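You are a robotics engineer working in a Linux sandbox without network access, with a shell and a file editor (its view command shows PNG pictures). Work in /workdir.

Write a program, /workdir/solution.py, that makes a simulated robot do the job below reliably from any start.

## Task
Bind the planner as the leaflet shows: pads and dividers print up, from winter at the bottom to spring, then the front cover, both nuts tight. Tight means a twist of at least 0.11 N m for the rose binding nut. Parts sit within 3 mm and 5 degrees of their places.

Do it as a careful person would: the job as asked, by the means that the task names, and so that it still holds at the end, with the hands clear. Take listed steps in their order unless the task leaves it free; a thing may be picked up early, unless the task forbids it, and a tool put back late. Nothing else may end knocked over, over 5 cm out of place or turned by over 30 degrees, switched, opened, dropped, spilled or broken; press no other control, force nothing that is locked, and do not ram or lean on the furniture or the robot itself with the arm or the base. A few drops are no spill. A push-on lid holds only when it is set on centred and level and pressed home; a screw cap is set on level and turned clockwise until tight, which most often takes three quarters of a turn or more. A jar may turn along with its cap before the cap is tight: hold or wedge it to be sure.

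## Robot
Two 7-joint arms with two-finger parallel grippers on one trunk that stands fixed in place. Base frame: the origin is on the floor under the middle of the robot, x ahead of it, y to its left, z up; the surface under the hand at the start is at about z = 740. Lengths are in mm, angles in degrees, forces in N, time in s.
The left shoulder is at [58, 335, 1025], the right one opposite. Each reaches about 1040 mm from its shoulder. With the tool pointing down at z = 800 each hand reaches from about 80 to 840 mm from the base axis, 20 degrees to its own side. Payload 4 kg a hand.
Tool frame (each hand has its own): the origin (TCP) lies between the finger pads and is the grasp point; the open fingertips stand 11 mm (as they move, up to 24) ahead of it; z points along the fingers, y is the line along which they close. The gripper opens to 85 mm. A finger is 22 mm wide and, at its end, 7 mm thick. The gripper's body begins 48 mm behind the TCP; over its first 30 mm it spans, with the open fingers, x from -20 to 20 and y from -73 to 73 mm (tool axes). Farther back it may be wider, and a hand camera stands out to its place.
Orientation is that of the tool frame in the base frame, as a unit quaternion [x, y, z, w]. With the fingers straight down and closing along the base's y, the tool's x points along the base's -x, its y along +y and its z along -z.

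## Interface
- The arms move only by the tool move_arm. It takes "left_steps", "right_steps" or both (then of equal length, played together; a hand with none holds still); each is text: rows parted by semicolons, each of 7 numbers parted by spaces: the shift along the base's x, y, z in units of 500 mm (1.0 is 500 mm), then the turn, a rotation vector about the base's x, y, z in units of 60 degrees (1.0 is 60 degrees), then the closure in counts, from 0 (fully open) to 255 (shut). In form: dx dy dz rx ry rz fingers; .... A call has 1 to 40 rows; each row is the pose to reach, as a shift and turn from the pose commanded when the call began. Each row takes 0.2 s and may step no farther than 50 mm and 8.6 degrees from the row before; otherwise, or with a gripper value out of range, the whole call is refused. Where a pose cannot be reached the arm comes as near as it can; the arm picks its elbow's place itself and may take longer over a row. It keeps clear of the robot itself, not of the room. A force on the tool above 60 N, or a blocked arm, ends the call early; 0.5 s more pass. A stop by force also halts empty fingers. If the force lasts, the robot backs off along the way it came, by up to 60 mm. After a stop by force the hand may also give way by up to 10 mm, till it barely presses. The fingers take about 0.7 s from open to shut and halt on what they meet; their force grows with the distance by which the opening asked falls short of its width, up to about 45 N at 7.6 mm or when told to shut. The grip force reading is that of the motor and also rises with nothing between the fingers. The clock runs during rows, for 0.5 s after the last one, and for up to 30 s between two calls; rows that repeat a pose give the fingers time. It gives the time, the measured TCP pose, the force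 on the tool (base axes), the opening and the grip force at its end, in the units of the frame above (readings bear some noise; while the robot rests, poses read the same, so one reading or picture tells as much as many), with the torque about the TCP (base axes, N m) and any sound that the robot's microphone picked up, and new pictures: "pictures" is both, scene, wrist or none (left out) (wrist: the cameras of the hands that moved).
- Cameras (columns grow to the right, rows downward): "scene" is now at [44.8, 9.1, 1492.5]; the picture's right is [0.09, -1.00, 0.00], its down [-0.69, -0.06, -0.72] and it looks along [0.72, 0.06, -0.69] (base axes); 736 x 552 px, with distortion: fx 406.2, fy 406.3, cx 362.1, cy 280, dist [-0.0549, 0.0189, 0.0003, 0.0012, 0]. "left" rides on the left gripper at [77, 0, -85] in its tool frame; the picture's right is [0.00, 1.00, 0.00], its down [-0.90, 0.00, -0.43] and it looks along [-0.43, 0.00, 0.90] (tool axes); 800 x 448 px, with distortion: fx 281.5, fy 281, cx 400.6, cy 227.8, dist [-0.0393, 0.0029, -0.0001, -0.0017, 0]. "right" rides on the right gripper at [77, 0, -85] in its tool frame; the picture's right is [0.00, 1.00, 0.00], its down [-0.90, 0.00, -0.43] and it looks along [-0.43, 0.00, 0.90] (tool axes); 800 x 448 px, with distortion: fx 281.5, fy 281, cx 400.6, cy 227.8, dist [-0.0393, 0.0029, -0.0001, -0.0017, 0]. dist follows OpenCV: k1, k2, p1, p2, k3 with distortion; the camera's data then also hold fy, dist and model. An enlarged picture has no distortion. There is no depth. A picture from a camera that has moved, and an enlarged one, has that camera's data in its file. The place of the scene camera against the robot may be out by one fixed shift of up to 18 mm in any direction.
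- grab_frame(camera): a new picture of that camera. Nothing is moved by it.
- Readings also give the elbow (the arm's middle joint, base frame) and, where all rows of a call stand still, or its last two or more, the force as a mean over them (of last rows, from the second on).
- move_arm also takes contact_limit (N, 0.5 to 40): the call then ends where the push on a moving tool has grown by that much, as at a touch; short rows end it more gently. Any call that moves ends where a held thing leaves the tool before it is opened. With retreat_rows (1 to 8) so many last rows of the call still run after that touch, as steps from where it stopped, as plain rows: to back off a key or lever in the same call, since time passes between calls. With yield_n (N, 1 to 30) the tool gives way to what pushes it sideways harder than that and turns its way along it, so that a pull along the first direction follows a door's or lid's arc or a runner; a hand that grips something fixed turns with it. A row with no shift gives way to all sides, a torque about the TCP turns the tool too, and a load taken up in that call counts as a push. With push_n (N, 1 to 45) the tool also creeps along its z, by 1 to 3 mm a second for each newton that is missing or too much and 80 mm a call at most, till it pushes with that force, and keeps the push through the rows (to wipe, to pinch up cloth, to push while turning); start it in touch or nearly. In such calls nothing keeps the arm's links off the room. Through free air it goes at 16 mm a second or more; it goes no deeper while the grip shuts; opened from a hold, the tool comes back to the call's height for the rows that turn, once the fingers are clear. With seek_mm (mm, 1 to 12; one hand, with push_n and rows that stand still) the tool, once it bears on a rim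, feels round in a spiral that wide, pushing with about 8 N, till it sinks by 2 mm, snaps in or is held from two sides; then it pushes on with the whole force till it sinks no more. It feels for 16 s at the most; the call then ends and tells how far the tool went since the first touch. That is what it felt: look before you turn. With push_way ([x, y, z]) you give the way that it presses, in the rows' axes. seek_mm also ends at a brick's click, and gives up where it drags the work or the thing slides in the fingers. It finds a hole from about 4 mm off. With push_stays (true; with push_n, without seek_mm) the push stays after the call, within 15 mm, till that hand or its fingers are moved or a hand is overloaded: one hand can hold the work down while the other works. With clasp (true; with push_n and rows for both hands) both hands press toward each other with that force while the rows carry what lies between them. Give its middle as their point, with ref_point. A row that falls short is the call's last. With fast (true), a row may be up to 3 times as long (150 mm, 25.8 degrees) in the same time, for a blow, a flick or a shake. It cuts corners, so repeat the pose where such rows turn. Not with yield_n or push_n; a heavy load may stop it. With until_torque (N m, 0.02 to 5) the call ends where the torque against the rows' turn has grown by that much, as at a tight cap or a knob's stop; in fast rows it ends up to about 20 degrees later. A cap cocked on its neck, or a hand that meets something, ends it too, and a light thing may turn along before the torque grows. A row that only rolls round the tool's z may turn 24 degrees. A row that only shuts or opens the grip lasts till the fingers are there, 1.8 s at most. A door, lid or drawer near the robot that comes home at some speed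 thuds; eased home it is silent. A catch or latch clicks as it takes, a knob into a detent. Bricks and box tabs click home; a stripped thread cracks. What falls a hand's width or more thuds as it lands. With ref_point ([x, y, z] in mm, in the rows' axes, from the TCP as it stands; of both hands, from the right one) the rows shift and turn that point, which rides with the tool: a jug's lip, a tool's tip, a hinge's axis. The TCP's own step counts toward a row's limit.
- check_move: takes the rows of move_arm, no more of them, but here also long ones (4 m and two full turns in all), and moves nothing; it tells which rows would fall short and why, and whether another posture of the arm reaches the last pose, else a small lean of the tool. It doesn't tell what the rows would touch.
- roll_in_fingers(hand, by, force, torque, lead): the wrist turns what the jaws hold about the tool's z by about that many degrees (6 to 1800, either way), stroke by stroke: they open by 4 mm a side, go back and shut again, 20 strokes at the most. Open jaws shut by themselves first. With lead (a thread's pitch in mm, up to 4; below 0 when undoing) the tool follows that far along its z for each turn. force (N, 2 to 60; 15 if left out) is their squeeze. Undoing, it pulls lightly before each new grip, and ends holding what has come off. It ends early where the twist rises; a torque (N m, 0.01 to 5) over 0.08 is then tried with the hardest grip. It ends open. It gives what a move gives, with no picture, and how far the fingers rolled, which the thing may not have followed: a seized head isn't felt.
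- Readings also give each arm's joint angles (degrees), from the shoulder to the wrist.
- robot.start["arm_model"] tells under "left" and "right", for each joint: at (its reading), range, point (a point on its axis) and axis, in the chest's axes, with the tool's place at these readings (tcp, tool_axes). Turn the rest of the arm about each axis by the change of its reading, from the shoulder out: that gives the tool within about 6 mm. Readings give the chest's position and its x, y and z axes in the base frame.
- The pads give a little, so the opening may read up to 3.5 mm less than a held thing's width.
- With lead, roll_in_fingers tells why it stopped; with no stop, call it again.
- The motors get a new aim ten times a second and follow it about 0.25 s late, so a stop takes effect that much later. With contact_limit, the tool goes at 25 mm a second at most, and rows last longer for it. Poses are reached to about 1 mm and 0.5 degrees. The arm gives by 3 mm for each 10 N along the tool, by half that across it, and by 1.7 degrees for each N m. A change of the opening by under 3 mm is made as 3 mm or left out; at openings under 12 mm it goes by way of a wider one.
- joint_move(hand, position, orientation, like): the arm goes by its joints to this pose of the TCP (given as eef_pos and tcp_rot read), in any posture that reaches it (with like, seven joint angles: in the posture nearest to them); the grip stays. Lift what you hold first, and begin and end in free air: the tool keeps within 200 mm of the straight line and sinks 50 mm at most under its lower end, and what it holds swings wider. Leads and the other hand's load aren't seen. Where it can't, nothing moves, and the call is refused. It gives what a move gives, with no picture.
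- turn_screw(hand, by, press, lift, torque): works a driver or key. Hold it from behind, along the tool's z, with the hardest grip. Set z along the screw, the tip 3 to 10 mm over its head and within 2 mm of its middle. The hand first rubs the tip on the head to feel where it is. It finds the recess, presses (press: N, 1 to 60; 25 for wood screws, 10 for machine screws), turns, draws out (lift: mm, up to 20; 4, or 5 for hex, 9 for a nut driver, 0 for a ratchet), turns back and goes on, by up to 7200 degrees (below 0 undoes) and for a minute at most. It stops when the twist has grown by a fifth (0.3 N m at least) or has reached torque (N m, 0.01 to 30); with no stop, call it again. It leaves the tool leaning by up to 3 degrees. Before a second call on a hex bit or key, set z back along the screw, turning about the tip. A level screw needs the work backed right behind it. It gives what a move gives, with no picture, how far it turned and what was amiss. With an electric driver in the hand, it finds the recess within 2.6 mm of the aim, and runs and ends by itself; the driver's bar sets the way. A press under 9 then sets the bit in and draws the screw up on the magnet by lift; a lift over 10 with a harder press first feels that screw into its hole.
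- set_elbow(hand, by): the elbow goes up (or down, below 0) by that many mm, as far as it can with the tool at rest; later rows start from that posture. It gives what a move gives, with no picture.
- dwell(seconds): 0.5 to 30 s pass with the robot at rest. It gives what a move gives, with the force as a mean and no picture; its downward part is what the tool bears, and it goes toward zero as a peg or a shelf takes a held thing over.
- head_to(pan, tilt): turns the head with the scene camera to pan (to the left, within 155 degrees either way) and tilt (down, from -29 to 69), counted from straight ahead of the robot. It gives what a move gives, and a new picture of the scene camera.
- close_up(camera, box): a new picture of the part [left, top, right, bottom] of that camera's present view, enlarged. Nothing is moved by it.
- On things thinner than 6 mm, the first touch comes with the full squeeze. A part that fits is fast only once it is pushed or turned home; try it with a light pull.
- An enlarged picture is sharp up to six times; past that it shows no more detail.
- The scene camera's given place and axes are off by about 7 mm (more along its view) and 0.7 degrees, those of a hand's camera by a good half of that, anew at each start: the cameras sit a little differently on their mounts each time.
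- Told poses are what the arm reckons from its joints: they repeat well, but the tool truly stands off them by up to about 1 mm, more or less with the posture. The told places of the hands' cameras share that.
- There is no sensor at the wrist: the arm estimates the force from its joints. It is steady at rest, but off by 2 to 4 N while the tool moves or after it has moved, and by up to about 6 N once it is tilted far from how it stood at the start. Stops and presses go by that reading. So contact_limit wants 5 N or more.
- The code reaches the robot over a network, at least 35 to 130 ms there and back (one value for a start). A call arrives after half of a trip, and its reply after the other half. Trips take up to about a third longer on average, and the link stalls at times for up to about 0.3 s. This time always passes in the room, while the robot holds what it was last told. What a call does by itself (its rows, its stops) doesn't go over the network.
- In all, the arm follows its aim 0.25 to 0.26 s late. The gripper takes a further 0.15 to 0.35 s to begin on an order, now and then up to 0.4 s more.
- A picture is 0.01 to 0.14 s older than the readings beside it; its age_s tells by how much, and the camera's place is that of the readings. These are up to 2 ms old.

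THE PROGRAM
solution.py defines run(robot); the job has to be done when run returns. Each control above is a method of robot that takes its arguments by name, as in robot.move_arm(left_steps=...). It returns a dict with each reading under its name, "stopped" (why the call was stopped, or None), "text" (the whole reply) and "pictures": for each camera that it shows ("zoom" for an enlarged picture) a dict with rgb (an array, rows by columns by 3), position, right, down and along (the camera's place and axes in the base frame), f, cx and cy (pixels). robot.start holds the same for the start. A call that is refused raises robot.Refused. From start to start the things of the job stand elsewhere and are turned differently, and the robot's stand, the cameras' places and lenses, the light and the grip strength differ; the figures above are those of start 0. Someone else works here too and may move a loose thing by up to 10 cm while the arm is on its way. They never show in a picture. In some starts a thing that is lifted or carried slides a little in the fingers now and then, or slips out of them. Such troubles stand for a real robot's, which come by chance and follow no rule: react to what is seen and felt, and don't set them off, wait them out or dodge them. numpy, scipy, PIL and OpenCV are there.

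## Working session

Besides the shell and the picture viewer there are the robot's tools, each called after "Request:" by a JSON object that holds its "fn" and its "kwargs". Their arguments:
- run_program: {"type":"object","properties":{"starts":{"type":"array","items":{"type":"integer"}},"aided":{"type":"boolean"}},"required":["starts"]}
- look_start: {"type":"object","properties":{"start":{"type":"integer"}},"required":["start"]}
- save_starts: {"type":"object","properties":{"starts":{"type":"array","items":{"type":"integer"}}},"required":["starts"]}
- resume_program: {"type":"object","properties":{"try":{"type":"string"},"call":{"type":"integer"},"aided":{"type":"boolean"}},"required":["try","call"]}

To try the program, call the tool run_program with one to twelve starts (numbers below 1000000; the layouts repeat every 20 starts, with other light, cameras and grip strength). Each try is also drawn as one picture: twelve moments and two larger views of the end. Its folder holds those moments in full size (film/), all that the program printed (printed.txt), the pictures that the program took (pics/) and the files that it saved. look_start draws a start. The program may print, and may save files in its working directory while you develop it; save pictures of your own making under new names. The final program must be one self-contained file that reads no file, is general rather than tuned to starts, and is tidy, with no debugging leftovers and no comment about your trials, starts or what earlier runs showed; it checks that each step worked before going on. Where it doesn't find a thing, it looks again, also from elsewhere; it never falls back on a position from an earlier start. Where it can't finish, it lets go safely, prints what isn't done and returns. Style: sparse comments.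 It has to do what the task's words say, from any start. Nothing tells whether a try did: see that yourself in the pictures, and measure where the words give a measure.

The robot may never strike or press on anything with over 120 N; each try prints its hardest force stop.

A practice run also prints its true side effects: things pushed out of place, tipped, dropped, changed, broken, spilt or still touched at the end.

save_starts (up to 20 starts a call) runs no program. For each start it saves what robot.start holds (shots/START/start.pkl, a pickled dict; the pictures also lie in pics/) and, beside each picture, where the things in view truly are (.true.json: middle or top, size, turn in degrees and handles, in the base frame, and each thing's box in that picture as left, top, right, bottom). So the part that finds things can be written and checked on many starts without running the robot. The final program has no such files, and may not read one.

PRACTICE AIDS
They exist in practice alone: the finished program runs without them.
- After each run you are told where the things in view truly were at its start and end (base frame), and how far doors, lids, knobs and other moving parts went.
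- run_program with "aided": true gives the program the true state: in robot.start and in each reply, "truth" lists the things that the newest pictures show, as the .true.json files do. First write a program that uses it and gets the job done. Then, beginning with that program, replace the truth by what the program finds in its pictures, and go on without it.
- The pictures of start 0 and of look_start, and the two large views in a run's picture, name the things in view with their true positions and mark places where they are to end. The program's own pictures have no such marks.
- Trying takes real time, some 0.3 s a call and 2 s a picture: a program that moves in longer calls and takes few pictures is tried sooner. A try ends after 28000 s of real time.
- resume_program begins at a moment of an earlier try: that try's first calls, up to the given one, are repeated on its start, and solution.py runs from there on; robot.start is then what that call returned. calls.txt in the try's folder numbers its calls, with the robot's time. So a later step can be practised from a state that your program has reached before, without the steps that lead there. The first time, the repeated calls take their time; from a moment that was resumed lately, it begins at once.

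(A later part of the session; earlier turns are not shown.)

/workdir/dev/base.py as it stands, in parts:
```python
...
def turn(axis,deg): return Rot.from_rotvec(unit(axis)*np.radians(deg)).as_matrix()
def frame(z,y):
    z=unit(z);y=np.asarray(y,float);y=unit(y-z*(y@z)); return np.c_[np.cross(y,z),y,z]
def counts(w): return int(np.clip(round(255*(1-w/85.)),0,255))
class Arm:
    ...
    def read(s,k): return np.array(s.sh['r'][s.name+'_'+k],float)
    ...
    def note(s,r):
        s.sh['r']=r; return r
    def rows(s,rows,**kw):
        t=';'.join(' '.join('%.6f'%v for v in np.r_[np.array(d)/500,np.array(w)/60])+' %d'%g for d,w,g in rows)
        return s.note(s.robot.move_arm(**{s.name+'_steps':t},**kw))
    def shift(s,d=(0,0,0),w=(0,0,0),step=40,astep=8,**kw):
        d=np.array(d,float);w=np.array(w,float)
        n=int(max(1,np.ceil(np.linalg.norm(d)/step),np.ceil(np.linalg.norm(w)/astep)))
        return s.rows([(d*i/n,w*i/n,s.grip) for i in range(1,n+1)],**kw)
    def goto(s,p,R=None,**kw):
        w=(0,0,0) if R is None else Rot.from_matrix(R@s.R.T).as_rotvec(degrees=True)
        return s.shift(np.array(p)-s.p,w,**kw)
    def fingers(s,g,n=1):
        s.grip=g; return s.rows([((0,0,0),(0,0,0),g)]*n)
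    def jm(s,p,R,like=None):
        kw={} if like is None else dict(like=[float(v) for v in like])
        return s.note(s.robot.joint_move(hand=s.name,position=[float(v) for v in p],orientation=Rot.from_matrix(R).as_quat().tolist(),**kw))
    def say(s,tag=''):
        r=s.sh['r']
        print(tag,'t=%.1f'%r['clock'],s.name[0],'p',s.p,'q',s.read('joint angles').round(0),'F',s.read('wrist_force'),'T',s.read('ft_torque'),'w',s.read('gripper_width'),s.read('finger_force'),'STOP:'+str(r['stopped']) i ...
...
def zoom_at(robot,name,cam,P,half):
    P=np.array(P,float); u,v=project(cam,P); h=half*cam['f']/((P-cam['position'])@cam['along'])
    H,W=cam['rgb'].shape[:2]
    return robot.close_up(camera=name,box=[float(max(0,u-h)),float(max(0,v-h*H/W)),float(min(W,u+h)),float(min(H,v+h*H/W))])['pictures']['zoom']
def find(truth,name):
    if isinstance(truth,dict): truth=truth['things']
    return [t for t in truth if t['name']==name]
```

View /workdir/v/a.png

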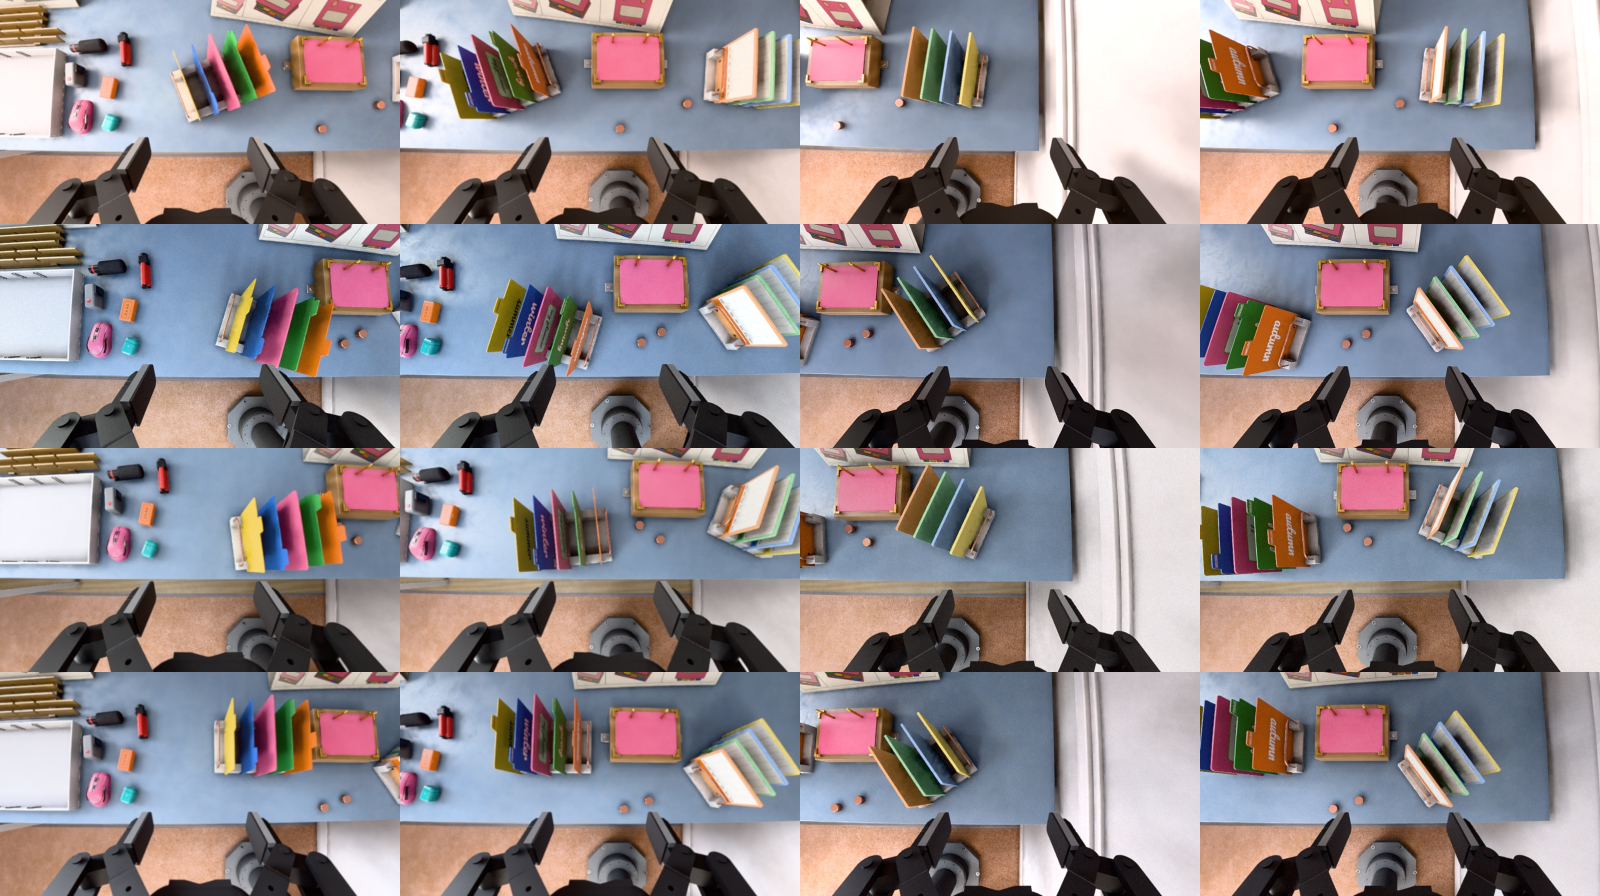

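```bash
cd /workdir/dev; cat > e7.py <<'E'
away=frame(-Z,-Y)
LIKE=[7,45,0,70,0,70,-7]
def wrist_dist(arm,p,R): return np.linalg.norm(p-309.5*R[:,2]-np.array([58,335*arm.side,1025]))
def lean(t,az=0): return turn(Z,az)@turn(Y,-t)@away
def run(robot):
    sh={'r':robot.start}; L=Arm(robot,'left',sh); Rr=Arm(robot,'right',sh)
    def home(A): A.jm([600,A.side*260,1010],away,LIKE)
    home(L); home(Rr)
    A=Rr
    r=A.goto([590,-40,1000],lean(28),pictures='wrist')
    jig=np.array(find(r['truth'],'planner back cover')[0]['centre']); post=np.array([jig[0]+41.3,jig[1]-40,817.])
    nut=np.array(min([t['centre'] for t in find(r['truth'],'rose binding nut')],key=lambda c:c[1])); nut[2]=740
    az0=np.degrees(np.arctan2(post[1]-335*A.side,post[0]-58)); H=42
    def pose(p,az):
        R=lean(th,az)
        corner=np.array(p)+turn(Z,az)@X*-2+Z*1.5
        return corner+11*R[:,0]-23.7*R[:,2],R
    for th in range(30,50):
        if wrist_dist(A,*pose(post,az0+H))<708: break
    print('lean',th)
    for k in range(3):
        p,R=pose(nut,10); A.grip=counts(50)
        r=A.goto(p+60*Z,R,pictures='wrist')
        n2=np.array(min([t['centre'] for t in find(r['truth'],'rose binding nut')],key=lambda c:np.linalg.norm(c-nut))); n2[2]=740
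        if np.linalg.norm(n2-nut)<1.5: break
        nut=n2
    A.grip=counts(40); A.goto(p+20*Z,R); A.goto(p,R,step=10); A.fingers(255); A.say('grip')
    A.shift([0,0,95],step=20); A.say('lift')
    p,R=pose(post,az0+H); f=turn(Z,az0+H)@X
    A.goto(p+8*Z-22*f,R); r=A.goto(p+8*Z-22*f,R,pictures='wrist'); A.say('beside')
    zoom_at(robot,A.name,r['pictures'][A.name],post-14*f+Z*8,45)
    print([t for t in r['truth'] if 'nut' in t['name']])
    if A.read('gripper_width')<10: return
    A.goto(p+4*Z,R); A.goto(p+3*Z,R); A.say('above'); A.shift([0,0,-7],step=1.5); A.say('down')
    def nutinfo():
        r=robot.grab_frame(camera=A.name); t=[t for t in r['truth'] if 'nut' in t['name'] and np.linalg.norm(np.array(t['centre'][:2])-post[:2])<20]
        print('    nut',[(a['centre'],a['yaw'],a['tilt']) for a in t]); return t[0] if t else None
    t=nutinfo()
    if t is None: return
    z0=np.zeros(3); OPEN=counts(31)
    def arc(a0,a1,g,st=8.4):
        n=int(np.ceil(abs(a1-a0)/st)); return [(z0,Z*(a0+(a1-a0)*i/n),g) for i in range(1,n+1)]
    lim=[.05,.08,.1,.15,.2,.1,.15]; stops=0; slips=0; total=0
    for k in range(40):
        ut=lim[k] if k<len(lim) else [.15,.15,.15,.2,.25,.3,.4,.5,.7,1,1][min(stops,10)]
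        R0=A.R; c0=sh['r']['clock']
        r=A.rows(arc(0,-2*H,255),ref_point=(post-A.p).tolist(),until_torque=ut)
        a=Rot.from_matrix(A.R@R0.T).as_rotvec(degrees=True)[2]
        A.say('%d ut %.2f turned %.1f'%(k,ut,a))
        if k==3: print(r['text'])
        if r['stopped'] and k>=len(lim): stops+=1; print(r['text'][:600])
        if 'crack' in r['text']: print('CRACK')
        t0=t
        if k<8 or k>19 or r['stopped']:
            t=nutinfo()
            if t is None: break
            if k>20 and abs((t0['yaw']-t['yaw']+180)%360-180)<3 and not r['stopped']:
                slips+=1
                r=robot.dwell(seconds=1.0); print('dwell',r['right_ft_torque'],r['right_wrist_force'])
        if slips>=2 or stops>11: break
        total-=a
        pt,Rt=pose([post[0],post[1],max(809.5,815-total/360) if t['centre'][2]>814.5 else t['centre'][2]-6],az0+H)
        w=Rot.from_matrix(Rt@A.R.T).as_rotvec(degrees=True); ref=post-A.p; d=pt+Rt@A.R.T@ref-post
        n=max(1,int(np.ceil(abs(w[2])/17)))
        A.rows([(z0,z0,OPEN)]+[(d*i/n,w*i/n,OPEN) for i in range(1,n+1)]+[(d,w,OPEN)]+[(d,w,255)],ref_point=ref.tolist(),fast=True)
        A.grip=255
        print('   back',A.p-pt,Rot.from_matrix(Rt@A.R.T).as_rotvec(degrees=True),'cycle %.1f'%(sh['r']['clock']-c0),A.read('gripper_width'),sh['r']['stopped'])
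    A.fingers(counts(60)); A.shift([0,0,40],pictures='wrist'); A.shift([-40,0,60])
E
cat base.py e7.py > ../solution.py
```

```text
(no output)
```

Request:
{"fn": "run_program", "kwargs": {"starts": [3], "aided": true}}

```text
start 3: the program ran to its end; ended at 259 s after 121 calls; force stops 0; side effects: none; picture: runs/009_start3/film.png
truly, at the start (base frame, mm): blue page pad middle [724.0, -276.0, 800.0], turned -24.0 degrees; blue tab divider middle [675.0, 271.0, 807.0], turned -174.0 degrees; orange page pad middle [756.0, -202.0, 800.0], turned -24.0 degrees; orange tab divider middle [689.0, 152.0, 807.0], turned -174.0 degrees; yellow page pad middle [708.0, -312.0, 800.0], turned -24.0 degrees; yellow tab divider middle [671.0, 311.0, 807.0], turned -174.0 degrees; green page pad middle [740.0, -239.0, 800.0], turned -24.0 degrees; green tab divider middle [684.0, 192.0, 807.0], turned -174.0 degrees; planner front cover middle [680.0, 232.0, 804.0], turned -174.0 degrees; rose binding nut middle [720.0, 42.0, 746.0], turned 147.0 degrees; rose binding nut middle [682.0, -13.0, 746.0], turned -23.0 degrees; pad rack middle [732.0, -257.0, 771.0], turned -114.0 degrees; teal earbud case middle [655.0, 560.0, 752.0], turned -20.0 degrees; pink travel mouse middle [670.0, 645.0, 755.0], turned -4.0 degrees; orange battery case middle [750.0, 570.0, 750.0], turned -10.0 degrees
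truly, at the end (base frame, mm): blue page pad middle [724.0, -276.0, 800.0], turned -24.0 degrees; blue tab divider middle [675.0, 271.0, 807.0], turned -174.0 degrees; orange page pad middle [756.0, -202.0, 800.0], turned -24.0 degrees; orange tab divider middle [689.0, 152.0, 807.0], turned -174.0 degrees; yellow page pad middle [708.0, -312.0, 800.0], turned -24.0 degrees; yellow tab divider middle [671.0, 311.0, 807.0], turned -174.0 degrees; green page pad middle [740.0, -239.0, 800.0], turned -24.0 degrees; green tab divider middle [684.0, 192.0, 807.0], turned -174.0 degrees; planner front cover middle [680.0, 232.0, 804.0], turned -174.0 degrees; rose binding nut middle [720.0, 42.0, 746.0], turned 147.0 degrees; rose binding nut middle [856.0, -71.0, 815.0], turned 27.0 degrees; planner back cover middle [815.0, -30.0, 796.0], turned -90.0 degrees; planner leaflet middle [1001.0, -86.0, 873.0], turned -92.0 degrees; tab rack middle [680.0, 232.0, 771.0], turned -84.0 degrees; pad rack middle [732.0, -257.0, 771.0], turned -114.0 degrees; teal earbud case middle [655.0, 560.0, 752.0], turned -20.0 degrees
 -0.17 -0.25] w 22.8 33.7 
    nut [([856.0, -71.0, 816.0], -146.0, 0)]
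   back [-0.46 -0.53 -0.72] [-0.37  0.17 -0.13] cycle 6.8 22.8 None
27 ut 0.50 turned -84.1 t=194.1 r p [848.2 -65.9 837.1] q [ 38.  72.  35.  37.  -1.  50. -56.] F [-2.1 -1.7  0.7] T [ 0.13 -0.24  0.32] w 22.8 33.6 
    nut [([856.0, -70.0, 816.0], 130.0, 0)]
   back [-0.26 -0.23 -0.48] [ 0.33  0.12 -0.01] cycle 7.2 22.8 None
28 ut 0.50 turned -84.0 t=201.7 r p [848.5 -65.8 836.9] q [ 38.  72.  35.  36.  -2.  51. -56.] F [-3.4 -0.2  1.6] T [ 0.24 -0.09  0.02] w 22.4 33.4 
    nut [([856.0, -70.0, 816.0], 48.0, 0)]
   back [-0.26 -0.73 -0.45] [0.21 0.04 0.05] cycle 7.4 22.4 None
29 ut 0.50 turned -84.1 t=208.9 r p [848.2 -66.1 836.7] q [ 38.  72.  35.  36.  -1.  52. -56.] F [-2.5  0.3  2.1] T [ 0.06 -0.08 -0.14] w 22.4 33.8 
    nut [([856.0, -70.0, 816.0], -36.0, 0)]
   back [-0.16  0.27  0.39] [ 0.46  0.19 -0.07] cycle 7.4 22.8 None
30 ut 0.50 turned -83.8 t=216.0 r p [848.9 -66.6 837.3] q [ 38.  72.  36.  36.  -2.  51. -56.] F [-4.1  1.   1.3] T [ 0.1  -0.57 -0.05] w 22.8 33.3 
    nut [([856.0, -71.0, 816.0], -121.0, 0)]
   back [-0.06 -0.73  0.12] [0.06 0.08 0.04] cycle 7.0 22.8 None
31 ut 0.50 turned -84.0 t=223.1 r p [847.9 -66.1 836.8] q [ 38.  72.  36.  37.  -3.  51. -56.] F [-2.5  0.6  3.2] T [-0.01 -0.11 -0.13] w 22.8 33.5 
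    nut [([856.0, -70.0, 815.0], 155.0, 0)]
   back [ 0.44  0.47 -0.84] [ 0.15 -0.16  0.14] cycle 7.3 22.8 None
32 ut 0.50 turned -84.0 t=230.3 r p [848.9 -66.7 836. ] q [ 38.  73.  36.  36.  -3.  51. -56.] F [-2.1  1.7  1.4] T [-0.05 -0.33  0.03] w 22.8 33.8 
    nut [([856.0, -71.0, 815.0], 72.0, 0)]
   back [-0.46 -0.93 -0.74] [ 0.16  0.06 -0.22] cycle 7.0 22.4 None
33 ut 0.50 turned -83.8 t=237.4 r p [848.1 -66.4 836.3] q [ 38.  72.  36.  37.  -3.  51. -55.] F [-0.6 -0.5  0.7] T [ 0.07 -0.31  0.05] w 22.4 34.1 
    nut [([856.0, -71.0, 815.0], 27.0, 0)]
   back [ 0.14  0.67 -0.44] [ 0.15 -0.08  0.44] cycle 6.7 22.8 None
34 ut 0.50 turned -83.6 t=244.4 r p [848.9 -66.6 836.4] q [ 38.  73.  37.  36.  -4.  52. -55.] F [-3.6 -0.3  1.1] T [-0.09 -0.22  0.35] w 22.8 33.8 
    nut [([856.0, -71.0, 815.0], 27.0, 0)]
dwell [-0.12, -0.24, 0.32] [-3.7, -0.4, 1.9]
   back [ 0.04 -0.73 -0.74] [-0.26 -0.32  0.4 ] cycle 9.0 22.8 None
35 ut 0.50 turned -83.4 t=254.2 r p [847.7 -66.5 836.2] q [ 38.  72.  37.  37.  -4.  51. -55.] F [-5.4  0.6  0.7] T [-0.25 -0.34  0.1 ] w 22.8 34.1 
    nut [([856.0, -71.0, 815.0], 27.0, 0)]
dwell [-0.24, -0.34, 0.08] [-5.4, 0.9, 0.2]
```

```bash
cd /workdir; cut -c1-230 runs/009_start3/printed.txt | grep -v '^left_\|^right_\|^chest\|^head\|^clock\|^$' | head -150
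```

```text
lean 39
grip t=22.5 r p [673.9 -14.5 767.4] q [ 48.  56.  25.  94.  36.  -3. -67.] F [-3.  -0.7  0.7] T [-0.03 -0.29  0.03] w 22.8 34.0 
lift t=24.1 r p [674.3 -14.9 861.5] q [ 42.  44.  13.  93.  38.  10. -60.] F [-1.7  0.6 -0.2] T [-0.15  0.11 -0.19] w 22.8 33.5 
beside t=27.3 r p [841.8 -96.3 852.8] q [-10.  82. -78.  38.  52.  58.  40.] F [ 0.3  2.1 -1.5] T [-0.16  0.15 -0.19] w 22.8 33.6 
[{'name': 'rose binding nut', 'centre': [720.0, 42.0, 746.0], 'size': [23.0, 23.0, 12.0], 'yaw': 147.0, 'tilt': 0, 'foot_top_z': [740.0, 752.0]}, {'name': 'rose binding nut', 'centre': [846.0, -89.0, 832.0], 'size': [23.0, 23.0, 1
above t=29.1 r p [852.3 -77.6 846.3] q [ -6.  83. -78.  32.  51.  59.  42.] F [-0.1  0.7 -1.8] T [ 0.02 -0.05 -0.16] w 22.8 33.6 
down t=30.6 r p [852.1 -77.5 841.6] q [ -6.  83. -78.  33.  51.  58.  42.] F [-0.5  1.6  2.1] T [-0.1   0.11 -0.08] w 22.8 33.8 
    nut [([856.0, -70.0, 821.0], 28.0, 0)]
0 ut 0.05 turned -2.2 t=31.5 r p [851.9 -77.  841.5] q [ -7.  82. -76.  37.  52.  55.  38.] F [-0.9  1.6  0.3] T [-0.27  0.18 -0.28] w 22.8 33.4 STOP:stopped in row 2 (right hand): the torque grew by the amount asked; the commande
    nut [([856.0, -70.0, 821.0], 25.0, 0)]
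   back [ 0.54  0.27 -0.23] [ 0.07 -0.08  0.26] cycle 3.3 22.8 None
1 ut 0.08 turned -2.1 t=34.8 r p [852.8 -76.7 841.8] q [ -7.  82. -76.  36.  51.  55.  38.] F [-0.6  1.7 -1.9] T [ 0.   -0.21 -0.1 ] w 22.8 34.1 STOP:stopped in row 2 (right hand): the torque grew by the amount asked; the commande
    nut [([857.0, -70.0, 821.0], 23.0, 0)]
   back [ 0.04 -0.23  0.27] [-0.02  0.08 -0.15] cycle 3.1 22.8 None
2 ut 0.10 turned -3.2 t=37.9 r p [852.  -76.6 842.3] q [ -7.  82. -75.  37.  51.  54.  36.] F [-1.5  1.5  0.6] T [-0.56 -0.04 -0.15] w 22.8 34.0 STOP:stopped in row 2 (right hand): the torque grew by the amount asked; the commande
    nut [([856.0, -70.0, 821.0], 19.0, 0)]
   back [ 0.14 -0.23  0.48] [0.03 0.06 0.13] cycle 3.3 22.4 None
3 ut 0.15 turned -18.7 t=41.8 r p [849.9 -76.  842.2] q [ -6.  71. -51.  53.  41.  34.  13.] F [-1.4  0.5 -0.1] T [ 0.05 -0.03 -0.02] w 22.4 34.4 STOP:stopped in row 3 (right hand): the torque grew by the amount asked; the command
right joints allow a turn about the tool's z of: [240.0, -170.0]
stopped in row 3 (right hand): the torque grew by the amount asked; the commanded pose is now the measured one
    nut [([856.0, -70.0, 821.0], 0.0, 0)]
   back [0.24 0.07 0.03] [ 0.2  -0.38 -0.02] cycle 4.1 22.8 None
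4 ut 0.20 turned -41.3 t=46.3 r p [849.2 -74.1 842.6] q [ 11.  60. -14.  60.  23.  23. -13.] F [-3.6  0.5 -1. ] T [-0.2  -0.51 -0.17] w 22.8 33.7 STOP:stopped in row 7 (right hand): the torque grew by the amount asked; the command
    nut [([856.0, -71.0, 822.0], -42.0, 1)]
   back [ 0.14  0.77 -0.65] [ 0.23  0.02 -0.39] cycle 5.0 22.0 None
5 ut 0.10 turned -3.9 t=50.4 r p [852.4 -76.  841.5] q [ -6.  79. -65.  38.  40.  51.  39.] F [-1.1  1.4 -0.6] T [-0.18  0.06  0.07] w 22.0 34.3 STOP:stopped in row 2 (right hand): the torque grew by the amount asked; the commande
    nut [([856.0, -70.0, 821.0], -48.0, 0)]
   back [-0.26 -0.53 -0.64] [ 0.15 -0.07 -0.37] cycle 3.1 22.4 None
6 ut 0.15 turned -55.5 t=54.8 r p [847.7 -71.  841.9] q [ 25.  60.   8.  59.  11.  24. -27.] F [-2.  -1.5  0. ] T [ 0.02 -0.29  0.12] w 22.4 33.6 STOP:stopped in row 8 (right hand): the torque grew by the amount asked; the command
    nut [([856.0, -71.0, 821.0], -101.0, 1)]
   back [ 0.24 -0.83 -0.49] [ 0.02 -0.06 -0.02] cycle 5.8 22.4 None
7 ut 0.15 turned -84.1 t=60.9 r p [848.3 -66.5 842. ] q [ 37.  72.  32.  36.   1.  52. -57.] F [-3.4  1.2  3.1] T [ 0.13 -0.28  0.  ] w 22.4 33.8 
    nut [([856.0, -71.0, 821.0], 173.0, 0)]
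   back [-0.16 -0.53 -1.35] [-0.3  -0.08 -0.24] cycle 7.0 22.8 None
8 ut 0.15 turned -22.9 t=66.6 r p [849.3 -75.3 840.2] q [  2.  64. -25.  56.   6.  27.  26.] F [1.8 1.4 0.6] T [-0.6   0.21 -0.13] w 22.4 33.7 STOP:stopped in row 4 (right hand): the torque grew by the amount asked; the commanded 
    nut [([855.0, -70.0, 821.0], 146.0, 0)]
   back [ 0.24 -0.13 -0.19] [-0.34 -0.32  0.22] cycle 3.9 22.8 None
9 ut 0.15 turned -81.6 t=72.0 r p [848.4 -67.1 841.4] q [ 39.  71.  37.  39.  -5.  48. -52.] F [-2.1  0.6  0.6] T [-0.25 -0.46  0.08] w 22.8 33.2 STOP:stopped in row 10 (right hand): the torque grew by the amount asked; the comman
    nut [([856.0, -71.0, 821.0], 64.0, 0)]
   back [-0.16 -0.43  1.04] [-0.5   0.26 -0.3 ] cycle 6.9 22.8 None
10 ut 0.15 turned -13.7 t=77.2 r p [851. -76. 842.] q [ -2.  69. -36.  48.  12.  36.  36.] F [-1.8  2.1 -1.8] T [-0.07 -0.26 -0.28] w 22.8 33.6 STOP:stopped in row 3 (right hand): the torque grew by the amount asked; the commanded
    nut [([856.0, -70.0, 820.0], 52.0, 0)]
   back [ 0.34 -0.23 -0.13] [ 0.29  0.26 -0.14] cycle 3.5 22.8 None
11 ut 0.20 turned -83.9 t=82.8 r p [848.3 -66.5 841.3] q [ 38.  72.  35.  36.  -2.  51. -56.] F [-4.3 -0.3  0.7] T [ 0.1  -0.55  0.31] w 22.8 33.4 STOP:stopped in row 10 (right hand): the torque grew by the amount asked; the comma
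    nut [([856.0, -71.0, 820.0], -33.0, 0)]
   back [ 0.64 -0.63  0.51] [-0.25  0.03  0.18] cycle 7.6 22.8 None
12 ut 0.25 turned -55.1 t=89.4 r p [847.4 -71.4 841.5] q [ 28.  60.  14.  59.   0.  24. -20.] F [-2.6  1.5 -0.4] T [-0.38 -0.3  -0.24] w 22.8 34.3 STOP:stopped in row 8 (right hand): the torque grew by the amount asked; the comman
    nut [([855.0, -71.0, 820.0], -88.0, 0)]
   back [ 0.04  0.47 -0.24] [0.15 0.14 0.07] cycle 5.6 22.8 None
13 ut 0.30 turned -84.0 t=95.5 r p [849.5 -67.1 839.7] q [ 38.  72.  34.  36.  -1.  51. -56.] F [-1.9  0.4  1.6] T [-0.04 -0.03 -0.12] w 22.8 34.3 
   back [0.04 0.17 1.49] [ 0.24 -0.23  0.03] cycle 6.8 22.8 None
14 ut 0.30 turned -83.8 t=102.2 r p [848.9 -66.8 842. ] q [ 38.  72.  35.  36.  -3.  52. -55.] F [-2.2  0.2  2.5] T [ 0.17 -0.22  0.12] w 22.8 33.7 
   back [-0.56 -0.13 -0.67] [-0.2   0.52  0.  ] cycle 6.5 22.4 None
15 ut 0.30 turned -84.1 t=108.8 r p [849.1 -65.6 839.9] q [ 38.  72.  35.  36.  -2.  52. -56.] F [-1.  -0.9  0.8] T [ 0.26 -0.06  0.06] w 22.4 33.6 
   back [-0.06  0.07 -1.04] [ 0.2  -0.08 -0.1 ] cycle 6.8 22.4 None
16 ut 0.30 turned -62.2 t=116.7 r p [847.7 -69.8 839.1] q [ 32.  62.  21.  56.  -1.  28. -30.] F [-2.3  1.4 -0.1] T [-0.07 -0.38 -0.3 ] w 22.4 33.3 STOP:stopped in row 8 (right hand): the torque grew by the amount asked; the comma
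    nut [([855.0, -71.0, 819.0], -44.0, 0)]
   back [ 0.44 -0.33  0.63] [ 0.03 -0.14 -0.31] cycle 7.6 22.4 None
17 ut 0.40 turned -84.1 t=123.7 r p [848.8 -66.8 840.5] q [ 38.  72.  35.  36.  -2.  51. -56.] F [-0.3  0.1  3.1] T [0.15 0.   0.08] w 22.0 34.1 
   back [-0.56 -0.33 -0.53] [-0.19 -0.06  0.16] cycle 7.3 22.4 None
18 ut 0.40 turned -83.8 t=130.9 r p [848.  -66.  838.8] q [ 39.  72.  37.  37.  -4.  51. -55.] F [-2.1 -0.4  1.7] T [ 0.16 -0.22  0.1 ] w 22.4 33.8 
   back [ 0.34  0.07 -0.2 ] [-0.06 -0.07 -0.2 ] cycle 7.2 22.8 None
19 ut 0.40 turned -84.3 t=137.6 r p [848.8 -66.6 839.9] q [ 38.  72.  37.  36.  -4.  52. -55.] F [-3.3 -0.8  0.2] T [-0.1  -0.38  0.1 ] w 22.8 33.8 
   back [-0.26 -0.53 -0.47] [ 0.43  0.1  -0.27] cycle 6.9 22.8 None
20 ut 0.40 turned -83.9 t=145.0 r p [848.6 -66.7 838.9] q [ 38.  72.  37.  36.  -4.  51. -55.] F [-1.3  1.7  0.4] T [-0.12 -0.15 -0.17] w 22.8 33.6 
    nut [([856.0, -71.0, 818.0], -26.0, 0)]
   back [-0.16  0.57 -0.33] [0.19 0.28 0.12] cycle 7.2 22.8 None
21 ut 0.40 turned -55.2 t=151.8 r p [848.4 -70.9 838.8] q [ 28.  61.  16.  59.  -2.  24. -19.] F [-1.9  1.8  1.4] T [-0.17 -0.04 -0.17] w 22.8 33.7 STOP:stopped in row 8 (right hand): the torque grew by the amount asked; the comma
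    nut [([856.0, -71.0, 818.0], -81.0, 0)]
   back [-0.06 -0.33 -0.28] [-0.09 -0.17  0.1 ] cycle 6.3 22.8 None
22 ut 0.50 turned -83.9 t=158.1 r p [848.9 -66.7 838.9] q [ 39.  72.  37.  37.  -4.  50. -56.] F [-0.6  2.   0.5] T [-0.05 -0.25 -0.15] w 22.4 33.8 
    nut [([856.0, -71.0, 818.0], -162.0, 0)]
   back [-0.36  0.17 -0.85] [0.48 0.08 0.  ] cycle 6.8 22.0 None
23 ut 0.50 turned -84.1 t=164.8 r p [848.8 -65.9 837.9] q [ 38.  73.  36.  35.  -3.  52. -56.] F [-3.2 -0.4 -1.2] T [ 0.02 -0.35  0.17] w 22.0 34.1 
    nut [([856.0, -70.0, 818.0], 111.0, 0)]
   back [ 0.34 -0.53  0.39] [ 0.19 -0.01  0.2 ] cycle 6.8 22.8 None
24 ut 0.50 turned -83.8 t=172.9 r p [848.2 -66.6 838.7] q [ 38.  72.  37.  36.  -4.  52. -55.] F [-2.7 -0.2  3. ] T [ 0.13 -0.44 -0.04] w 22.4 33.1 
    nut [([856.0, -71.0, 817.0], 25.0, 0)]
   back [-0.26 -0.33  0.02] [0.14 0.08 0.22] cycle 8.0 22.8 None
25 ut 0.50 turned -83.7 t=180.2 r p [848.1 -66.2 837.8] q [ 39.  73.  37.  36.  -4.  51. -55.] F [-1.6  0.3  2.9] T [ 0.24 -0.23 -0.03] w 22.8 33.6 
    nut [([856.0, -70.0, 817.0], -62.0, 0)]
   back [ 0.24  0.27 -0.15] [ 0.15 -0.16  0.14] cycle 7.5 22.8 None
26 ut 0.50 turned -84.1 t=187.2 r p [849.2 -67.  837.9] q [ 38.  73.  37.  36.  -5.  52. -55.] F [-1.3  0.2  2.3] T [ 0.07 -0.17 -0.25] w 22.8 33.7 
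    nut [([856.0, -71.0, 816.0], -146.0, 0)]
   back [-0.46 -0.53 -0.72] [-0.37  0.17 -0.13] cycle 6.8 22.8 None
27 ut 0.50 turned -84.1 t=194.1 r p [848.2 -65.9 837.1] q [ 38.  72.  35.  37.  -1.  50. -56.] F [-2.1 -1.7  0.7] T [ 0.13 -0.24  0.32] w 22.8 33.6 
    nut [([856.0, -70.0, 816.0], 130.0, 0)]
   back [-0.26 -0.23 -0.48] [ 0.33  0.12 -0.01] cycle 7.2 22.8 None
28 ut 0.50 turned -84.0 t=201.7 r p [848.5 -65.8 836.9] q [ 38.  72.  35.  36.  -2.  51. -56.] F [-3.4 -0.2  1.6] T [ 0.24 -0.09  0.02] w 22.4 33.4 
    nut [([856.0, -70.0, 816.0], 48.0, 0)]
   back [-0.26 -0.73 -0.45] [0.21 0.04 0.05] cycle 7.4 22.4 None
29 ut 0.50 turned -84.1 t=208.9 r p [848.2 -66.1 836.7] q [ 38.  72.  35.  36.  -1.  52. -56.] F [-2.5  0.3  2.1] T [ 0.06 -0.08 -0.14] w 22.4 33.8 
    nut [([856.0, -70.0, 816.0], -36.0, 0)]
   back [-0.16  0.27  0.39] [ 0.46  0.19 -0.07] cycle 7.4 22.8 None
30 ut 0.50 turned -83.8 t=216.0 r p [848.9 -66.6 837.3] q [ 38.  72.  36.  36.  -2.  51. -56.] F [-4.1  1.   1.3] T [ 0.1  -0.57 -0.05] w 22.8 33.3 
    nut [([856.0, -71.0, 816.0], -121.0, 0)]
   back [-0.06 -0.73  0.12] [0.06 0.08 0.04] cycle 7.0 22.8 None
31 ut 0.50 turned -84.0 t=223.1 r p [847.9 -66.1 836.8] q [ 38.  72.  36.  37.  -3.  51. -56.] F [-2.5  0.6  3.2] T [-0.01 -0.11 -0.13] w 22.8 33.5 
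    nut [([856.0, -70.0, 815.0], 155.0, 0)]
   back [ 0.44  0.47 -0.84] [ 0.15 -0.16  0.14] cycle 7.3 22.8 None
32 ut 0.50 turned -84.0 t=230.3 r p [848.9 -66.7 836. ] q [ 38.  73.  36.  36.  -3.  51. -56.] F [-2.1  1.7  1.4] T [-0.05 -0.33  0.03] w 22.8 33.8 
    nut [([856.0, -71.0, 815.0], 72.0, 0)]
   back [-0.46 -0.93 -0.74] [ 0.16  0.06 -0.22] cycle 7.0 22.4 None
33 ut 0.50 turned -83.8 t=237.4 r p [848.1 -66.4 836.3] q [ 38.  72.  36.  37.  -3.  51. -55.] F [-0.6 -0.5  0.7] T [ 0.07 -0.31  0.05] w 22.4 34.1 
    nut [([856.0, -71.0, 815.0], 27.0, 0)]
   back [ 0.14  0.67 -0.44] [ 0.15 -0.08  0.44] cycle 6.7 22.8 None
34 ut 0.50 turned -83.6 t=244.4 r p [848.9 -66.6 836.4] q [ 38.  73.  37.  36.  -4.  52. -55.] F [-3.6 -0.3  1.1] T [-0.09 -0.22  0.35] w 22.8 33.8 
    nut [([856.0, -71.0, 815.0], 27.0, 0)]
dwell [-0.12, -0.24, 0.32] [-3.7, -0.4, 1.9]
   back [ 0.04 -0.73 -0.74] [-0.26 -0.32  0.4 ] cycle 9.0 22.8 None
35 ut 0.50 turned -83.4 t=254.2 r p [847.7 -66.5 836.2] q [ 38.  72.  37.  37.  -4.  51. -55.] F [-5.4  0.6  0.7] T [-0.25 -0.34  0.1 ] w 22.8 34.1 
    nut [([856.0, -71.0, 815.0], 27.0, 0)]
dwell [-0.24, -0.34, 0.08] [-5.4, 0.9, 0.2]
```

```bash
cd /workdir/dev; cat > e8.py <<'E'
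away=frame(-Z,-Y)
LIKE=[7,45,0,70,0,70,-7]
def lean(t,az=0): return turn(Z,az)@turn(Y,-t)@away
def run(robot):
    sh={'r':robot.start}; L=Arm(robot,'left',sh); Rr=Arm(robot,'right',sh)
    def home(A): A.jm([600,A.side*260,1010],away,LIKE)
    home(L); home(Rr)
    A=Rr
    r=A.goto([590,-40,1000],lean(28),pictures='wrist')
    nut=np.array(min([t['centre'] for t in find(r['truth'],'rose binding nut')],key=lambda c:c[0])); nut[2]=740
    th=35
    def pose(p,az,h):
        R=lean(th,az)
        corner=np.array(p)+turn(Z,az)@X*-2+Z*h
        return corner+11*R[:,0]-23.7*R[:,2],R
    for h in (6,):
        for k in range(3):
            p,R=pose(nut,10,h); A.grip=counts(50)
            r=A.goto(p+60*Z,R,pictures='wrist')
            n2=np.array(min([t['centre'] for t in find(r['truth'],'rose binding nut')],key=lambda c:np.linalg.norm(c-nut))); n2[2]=740
            if np.linalg.norm(n2-nut)<1.5: break
            nut=n2
        A.grip=counts(40); A.goto(p+20*Z,R); A.goto(p,R,step=10); A.fingers(255,3); A.say('grip')
        for i in range(16):
            A.shift([0,0,-1]); A.say('%d'%i)
            if A.read('wrist_force')[2]>42: break
            if i%4==3: A.note(robot.dwell(seconds=1.0)); A.say('   dwell')
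        A.shift([0,0,i+1]); A.fingers(counts(50)); A.shift([0,0,60])
E
cat base.py e8.py > ../solution.py
```

```text
(no output)
```

Request:
{"fn": "run_program", "kwargs": {"starts": [1,3], "aided": true}}

```text
start 1: the program ran to its end; ended at 47 s after 30 calls; force stops 0; side effects: none; picture: runs/010_start1/film.png
truly, at the start (base frame, mm): blue page pad middle [712.0, -246.0, 800.0], turned 35.0 degrees; blue tab divider middle [656.0, 305.0, 807.0], turned 163.0 degrees; orange page pad middle [666.0, -181.0, 800.0], turned 35.0 degrees; orange tab divider middle [621.0, 190.0, 807.0], turned 163.0 degrees; yellow page pad middle [735.0, -279.0, 800.0], turned 35.0 degrees; yellow tab divider middle [667.0, 343.0, 807.0], turned 163.0 degrees; green page pad middle [689.0, -214.0, 800.0], turned 35.0 degrees; green tab divider middle [633.0, 228.0, 807.0], turned 163.0 degrees; planner front cover middle [644.0, 267.0, 804.0], turned 163.0 degrees; rose binding nut middle [615.0, 42.0, 746.0], turned -91.0 degrees; rose binding nut middle [642.0, -12.0, 746.0], turned -120.0 degrees; pad rack middle [701.0, -230.0, 771.0], turned -55.0 degrees; tab rack middle [644.0, 267.0, 771.0], turned -107.0 degrees; planner back cover middle [765.0, 20.0, 796.0], turned -90.0 degrees
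truly, at the end (base frame, mm): blue page pad middle [712.0, -246.0, 800.0], turned 35.0 degrees; blue tab divider middle [656.0, 305.0, 807.0], turned 163.0 degrees; orange page pad middle [666.0, -181.0, 800.0], turned 35.0 degrees; orange tab divider middle [621.0, 190.0, 807.0], turned 163.0 degrees; yellow page pad middle [735.0, -279.0, 800.0], turned 35.0 degrees; yellow tab divider middle [667.0, 343.0, 807.0], turned 163.0 degrees; green page pad middle [689.0, -214.0, 800.0], turned 35.0 degrees; green tab divider middle [633.0, 228.0, 807.0], turned 163.0 degrees; planner front cover middle [644.0, 267.0, 804.0], turned 163.0 degrees; rose binding nut middle [614.0, 43.0, 746.0], turned -95.0 degrees; rose binding nut middle [642.0, -12.0, 746.0], turned -120.0 degrees; planner back cover middle [765.0, 20.0, 796.0], turned -90.0 degrees; tab rack middle [644.0, 267.0, 771.0], turned -107.0 degrees; pad rack middle [701.0, -230.0, 771.0], turned -55.0 degrees; planner leaflet middle [986.0, 51.0, 873.0], turned -94.0 degrees; teal earbud case middle [605.0, 610.0, 752.0], turned -20.0 degrees
 95.  40.   6. -75.] F [0.  0.9 3. ] T [ 0.02 -0.14 -0.09] w 22.3 21.2 
1 t=25.8 r p [608.6  41.  772. ] q [ 55.  53.  21.  95.  40.   6. -75.] F [-0.5  0.5  4.5] T [ 0.01 -0.11 -0.09] w 22.3 20.8 
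2 t=26.6 r p [608.6  41.  771.9] q [ 55.  53.  21.  95.  40.   6. -75.] F [-1.1  0.1  5.9] T [ 0.02 -0.12 -0.06] w 22.3 20.9 
3 t=27.4 r p [608.8  41.1 771.9] q [ 55.  53.  21.  95.  40.   5. -75.] F [-1.4 -0.1  7.1] T [ 0.02 -0.12 -0.1 ] w 22.3 21.0 
   dwell t=29.0 r p [608.8  41.1 771.9] q [ 55.  53.  21.  95.  40.   5. -75.] F [-1.5 -0.1  7.2] T [ 0.   -0.12 -0.1 ] w 22.3 20.6 
4 t=29.8 r p [609.3  41.1 771.7] q [ 55.  53.  21.  95.  40.   5. -75.] F [-1.4 -0.8  7.6] T [-0.01 -0.12 -0.04] w 22.3 20.7 
5 t=30.6 r p [609.7  41.4 771.2] q [ 55.  53.  21.  95.  39.   5. -75.] F [-2.7 -1.2  9.9] T [-0.01 -0.14 -0.04] w 22.3 20.8 
6 t=31.4 r p [609.5  41.3 771. ] q [ 56.  53.  22.  95.  39.   5. -75.] F [-1.8 -0.7 10.9] T [-0.02 -0.16 -0.01] w 22.3 20.6 
7 t=32.2 r p [609.6  41.4 770.9] q [ 56.  53.  22.  95.  39.   5. -75.] F [-1.9 -0.7 11.1] T [-0.02 -0.17  0.  ] w 22.3 20.7 
   dwell t=33.8 r p [609.6  41.4 770.7] q [ 56.  53.  22.  95.  39.   5. -75.] F [-1.8 -0.7 11.2] T [ 0.   -0.18 -0.01] w 22.3 20.8 
8 t=34.6 r p [609.7  41.3 770.3] q [ 56.  53.  22.  95.  39.   4. -75.] F [-1.8 -1.2 12.3] T [-0.07 -0.11  0.05] w 22.3 21.2 
9 t=35.4 r p [609.8  41.7 767.3] q [ 56.  54.  22.  95.  39.   4. -76.] F [-0.1 -1.1  9.8] T [ 0.08 -0.11  0.14] w 22.1 21.0 
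10 t=36.2 r p [609.8  41.7 767.3] q [ 56.  54.  22.  95.  39.   4. -76.] F [-1.4 -1.8 11.9] T [ 0.11 -0.1   0.15] w 22.1 21.3 
11 t=37.0 r p [609.8  41.7 767.3] q [ 56.  54.  22.  95.  39.   4. -76.] F [-1.8 -2.  13.2] T [ 0.05 -0.06  0.13] w 22.1 20.8 
   dwell t=38.6 r p [609.8  41.7 767.3] q [ 56.  54.  22.  95.  39.   4. -76.] F [-2.  -2.2 13.3] T [ 0.05 -0.06  0.1 ] w 22.1 20.3 
12 t=39.4 r p [609.8  41.7 767.2] q [ 56.  54.  22.  95.  39.   4. -76.] F [-2.5 -2.4 14.7] T [ 0.04 -0.06  0.12] w 22.1 20.8 
13 t=40.2 r p [610.   41.6 765.3] q [ 56.  54.  22.  95.  39.   4. -76.] F [-1.5 -0.4 14.6] T [-0.1  -0.05 -0.01] w 22.1 20.6 
14 t=41.0 r p [610.   41.5 765.3] q [ 56.  54.  22.  95.  39.   4. -76.] F [-2.4 -0.8 16.1] T [-0.08 -0.06 -0.02] w 22.1 20.8 
15 t=41.8 r p [610.   41.6 765.3] q [ 56.  54.  22.  95.  39.   4. -76.] F [-2.9 -1.  17.5] T [-0.08 -0.07  0.  ] w 22.1 20.6 
   dwell t=43.4 r p [610.   41.6 765.3] q [ 56.  54.  22.  95.  39.   4. -76.] F [-2.8 -0.7 17.3] T [-0.22 -0.09 -0.01] w 22.1 21.5

start 3: the program ran to its end; ended at 44 s after 30 calls; force stops 0; side effects: none; picture: runs/010_start3/film.png
truly, at the start (base frame, mm): blue page pad middle [724.0, -276.0, 800.0], turned -24.0 degrees; blue tab divider middle [675.0, 271.0, 807.0], turned -174.0 degrees; orange page pad middle [756.0, -202.0, 800.0], turned -24.0 degrees; orange tab divider middle [689.0, 152.0, 807.0], turned -174.0 degrees; yellow page pad middle [708.0, -312.0, 800.0], turned -24.0 degrees; yellow tab divider middle [671.0, 311.0, 807.0], turned -174.0 degrees; green page pad middle [740.0, -239.0, 800.0], turned -24.0 degrees; green tab divider middle [684.0, 192.0, 807.0], turned -174.0 degrees; planner front cover middle [680.0, 232.0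, 804.0], turned -174.0 degrees; rose binding nut middle [720.0, 42.0, 746.0], turned 147.0 degrees; rose binding nut middle [682.0, -13.0, 746.0], turned -23.0 degrees; pad rack middle [732.0, -257.0, 771.0], turned -114.0 degrees; teal earbud case middle [655.0, 560.0, 752.0], turned -20.0 degrees; pink travel mouse middle [670.0, 645.0, 755.0], turned -4.0 degrees; orange battery case middle [750.0, 570.0, 750.0], turned -10.0 degrees
truly, at the end (base frame, mm): blue page pad middle [724.0, -276.0, 800.0], turned -24.0 degrees; blue tab divider middle [675.0, 271.0, 807.0], turned -174.0 degrees; orange page pad middle [756.0, -202.0, 800.0], turned -24.0 degrees; orange tab divider middle [689.0, 152.0, 807.0], turned -174.0 degrees; yellow page pad middle [708.0, -312.0, 800.0], turned -24.0 degrees; yellow tab divider middle [671.0, 311.0, 807.0], turned -174.0 degrees; green page pad middle [740.0, -239.0, 800.0], turned -24.0 degrees; green tab divider middle [684.0, 192.0, 807.0], turned -174.0 degrees; planner front cover middle [680.0, 232.0, 804.0], turned -174.0 degrees; rose binding nut middle [720.0, 42.0, 746.0], turned 147.0 degrees; rose binding nut middle [681.0, -14.0, 746.0], turned -25.0 degrees; planner back cover middle [815.0, -30.0, 796.0], turned -90.0 degrees; tab rack middle [680.0, 232.0, 771.0], turned -84.0 degrees; pad rack middle [732.0, -257.0, 771.0], turned -114.0 degrees; planner leaflet middle [1001.0, -86.0, 873.0], turned -92.0 degrees; teal earbud case middle [655.0, 560.0, 752.0], turned -20.0 degrees
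.  34.   6. -59.] F [-3.3  0.   1.7] T [-0.21 -0.16 -0.02] w 22.8 33.6 
1 t=24.2 r p [675.9 -13.9 772. ] q [ 41.  54.  14.  90.  34.   6. -59.] F [-3.7 -0.3  3.8] T [-0.23 -0.11 -0.02] w 22.8 34.0 
2 t=25.0 r p [675.9 -13.9 772. ] q [ 41.  54.  14.  90.  34.   6. -59.] F [-4.3 -0.6  5.1] T [-0.26 -0.11 -0.02] w 22.8 33.3 
3 t=25.7 r p [676.  -13.9 772. ] q [ 41.  54.  14.  90.  34.   6. -59.] F [-4.9 -0.8  6.4] T [-0.25 -0.12 -0.03] w 22.8 33.5 
   dwell t=27.3 r p [676.  -13.9 772. ] q [ 41.  54.  14.  90.  34.   6. -59.] F [-5.  -0.8  6.5] T [-0.28 -0.14 -0.03] w 22.8 33.4 
4 t=28.0 r p [676.2 -13.7 772. ] q [ 41.  54.  14.  90.  34.   5. -59.] F [-5.1 -1.4  7.4] T [-0.24 -0.17 -0.04] w 22.8 34.2 
5 t=28.8 r p [676.2 -13.7 771.9] q [ 41.  54.  14.  91.  34.   5. -59.] F [-3.7 -1.1  8.2] T [-0.24 -0.2  -0.03] w 22.8 33.6 
6 t=29.5 r p [676.2 -13.7 771.9] q [ 41.  54.  14.  91.  34.   5. -59.] F [-4.2 -1.4  9.5] T [-0.24 -0.18 -0.03] w 22.8 33.8 
7 t=30.3 r p [676.2 -13.7 771.9] q [ 41.  54.  15.  91.  34.   5. -59.] F [-4.8 -1.9 10.8] T [-0.25 -0.21 -0.02] w 22.8 34.0 
   dwell t=31.8 r p [676.2 -13.7 771.9] q [ 41.  54.  15.  91.  34.   5. -59.] F [-4.7 -2.  10.6] T [-0.15 -0.18  0.02] w 22.8 33.2 
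8 t=32.6 r p [676.2 -13.7 771.9] q [ 41.  54.  15.  91.  34.   5. -59.] F [-5.2 -2.2 12.1] T [-0.23 -0.21 -0.03] w 22.8 33.5 
9 t=33.3 r p [676.2 -13.7 771.9] q [ 42.  54.  15.  91.  34.   4. -59.] F [-5.8 -2.6 13.6] T [-0.22 -0.2  -0.04] w 22.8 34.1 
10 t=34.1 r p [676.2 -13.7 771.9] q [ 42.  54.  15.  91.  34.   4. -59.] F [-6.4 -3.  15. ] T [-0.19 -0.2  -0.02] w 22.8 33.8 
11 t=34.8 r p [676.2 -13.7 771.8] q [ 42.  54.  15.  91.  34.   4. -59.] F [-6.9 -3.3 16.1] T [-0.21 -0.22 -0.01] w 22.8 33.3 
   dwell t=36.4 r p [676.2 -13.7 771.8] q [ 42.  54.  15.  91.  34.   4. -59.] F [-6.8 -3.2 16.2] T [-0.21 -0.21 -0.03] w 22.8 33.8 
12 t=37.1 r p [676.4 -13.6 771.4] q [ 42.  54.  15.  91.  34.   4. -59.] F [-7.1 -3.2 17.1] T [-0.26 -0.2   0.03] w 22.8 33.5 
13 t=37.9 r p [676.4 -13.6 771.1] q [ 42.  54.  15.  91.  34.   4. -59.] F [-7.4 -3.4 17.4] T [-0.26 -0.21  0.03] w 22.8 33.7 
14 t=38.6 r p [676.6 -13.4 769.8] q [ 42.  54.  15.  91.  34.   4. -59.] F [-7.1 -2.7 17.3] T [-0.29 -0.21 -0.02] w 22.8 33.6 
15 t=39.4 r p [677.2 -13.2 768.7] q [ 42.  54.  15.  91.  34.   4. -59.] F [-6.8 -1.9 17.9] T [-0.41 -0.14 -0.11] w 22.8 33.4 
   dwell t=40.9 r p [677.2 -13.1 768.6] q [ 42.  54.  15.  91.  34.   4. -59.] F [-6.7 -2.  17.7] T [-0.39 -0.14 -0.11] w 22.8 33.5
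```

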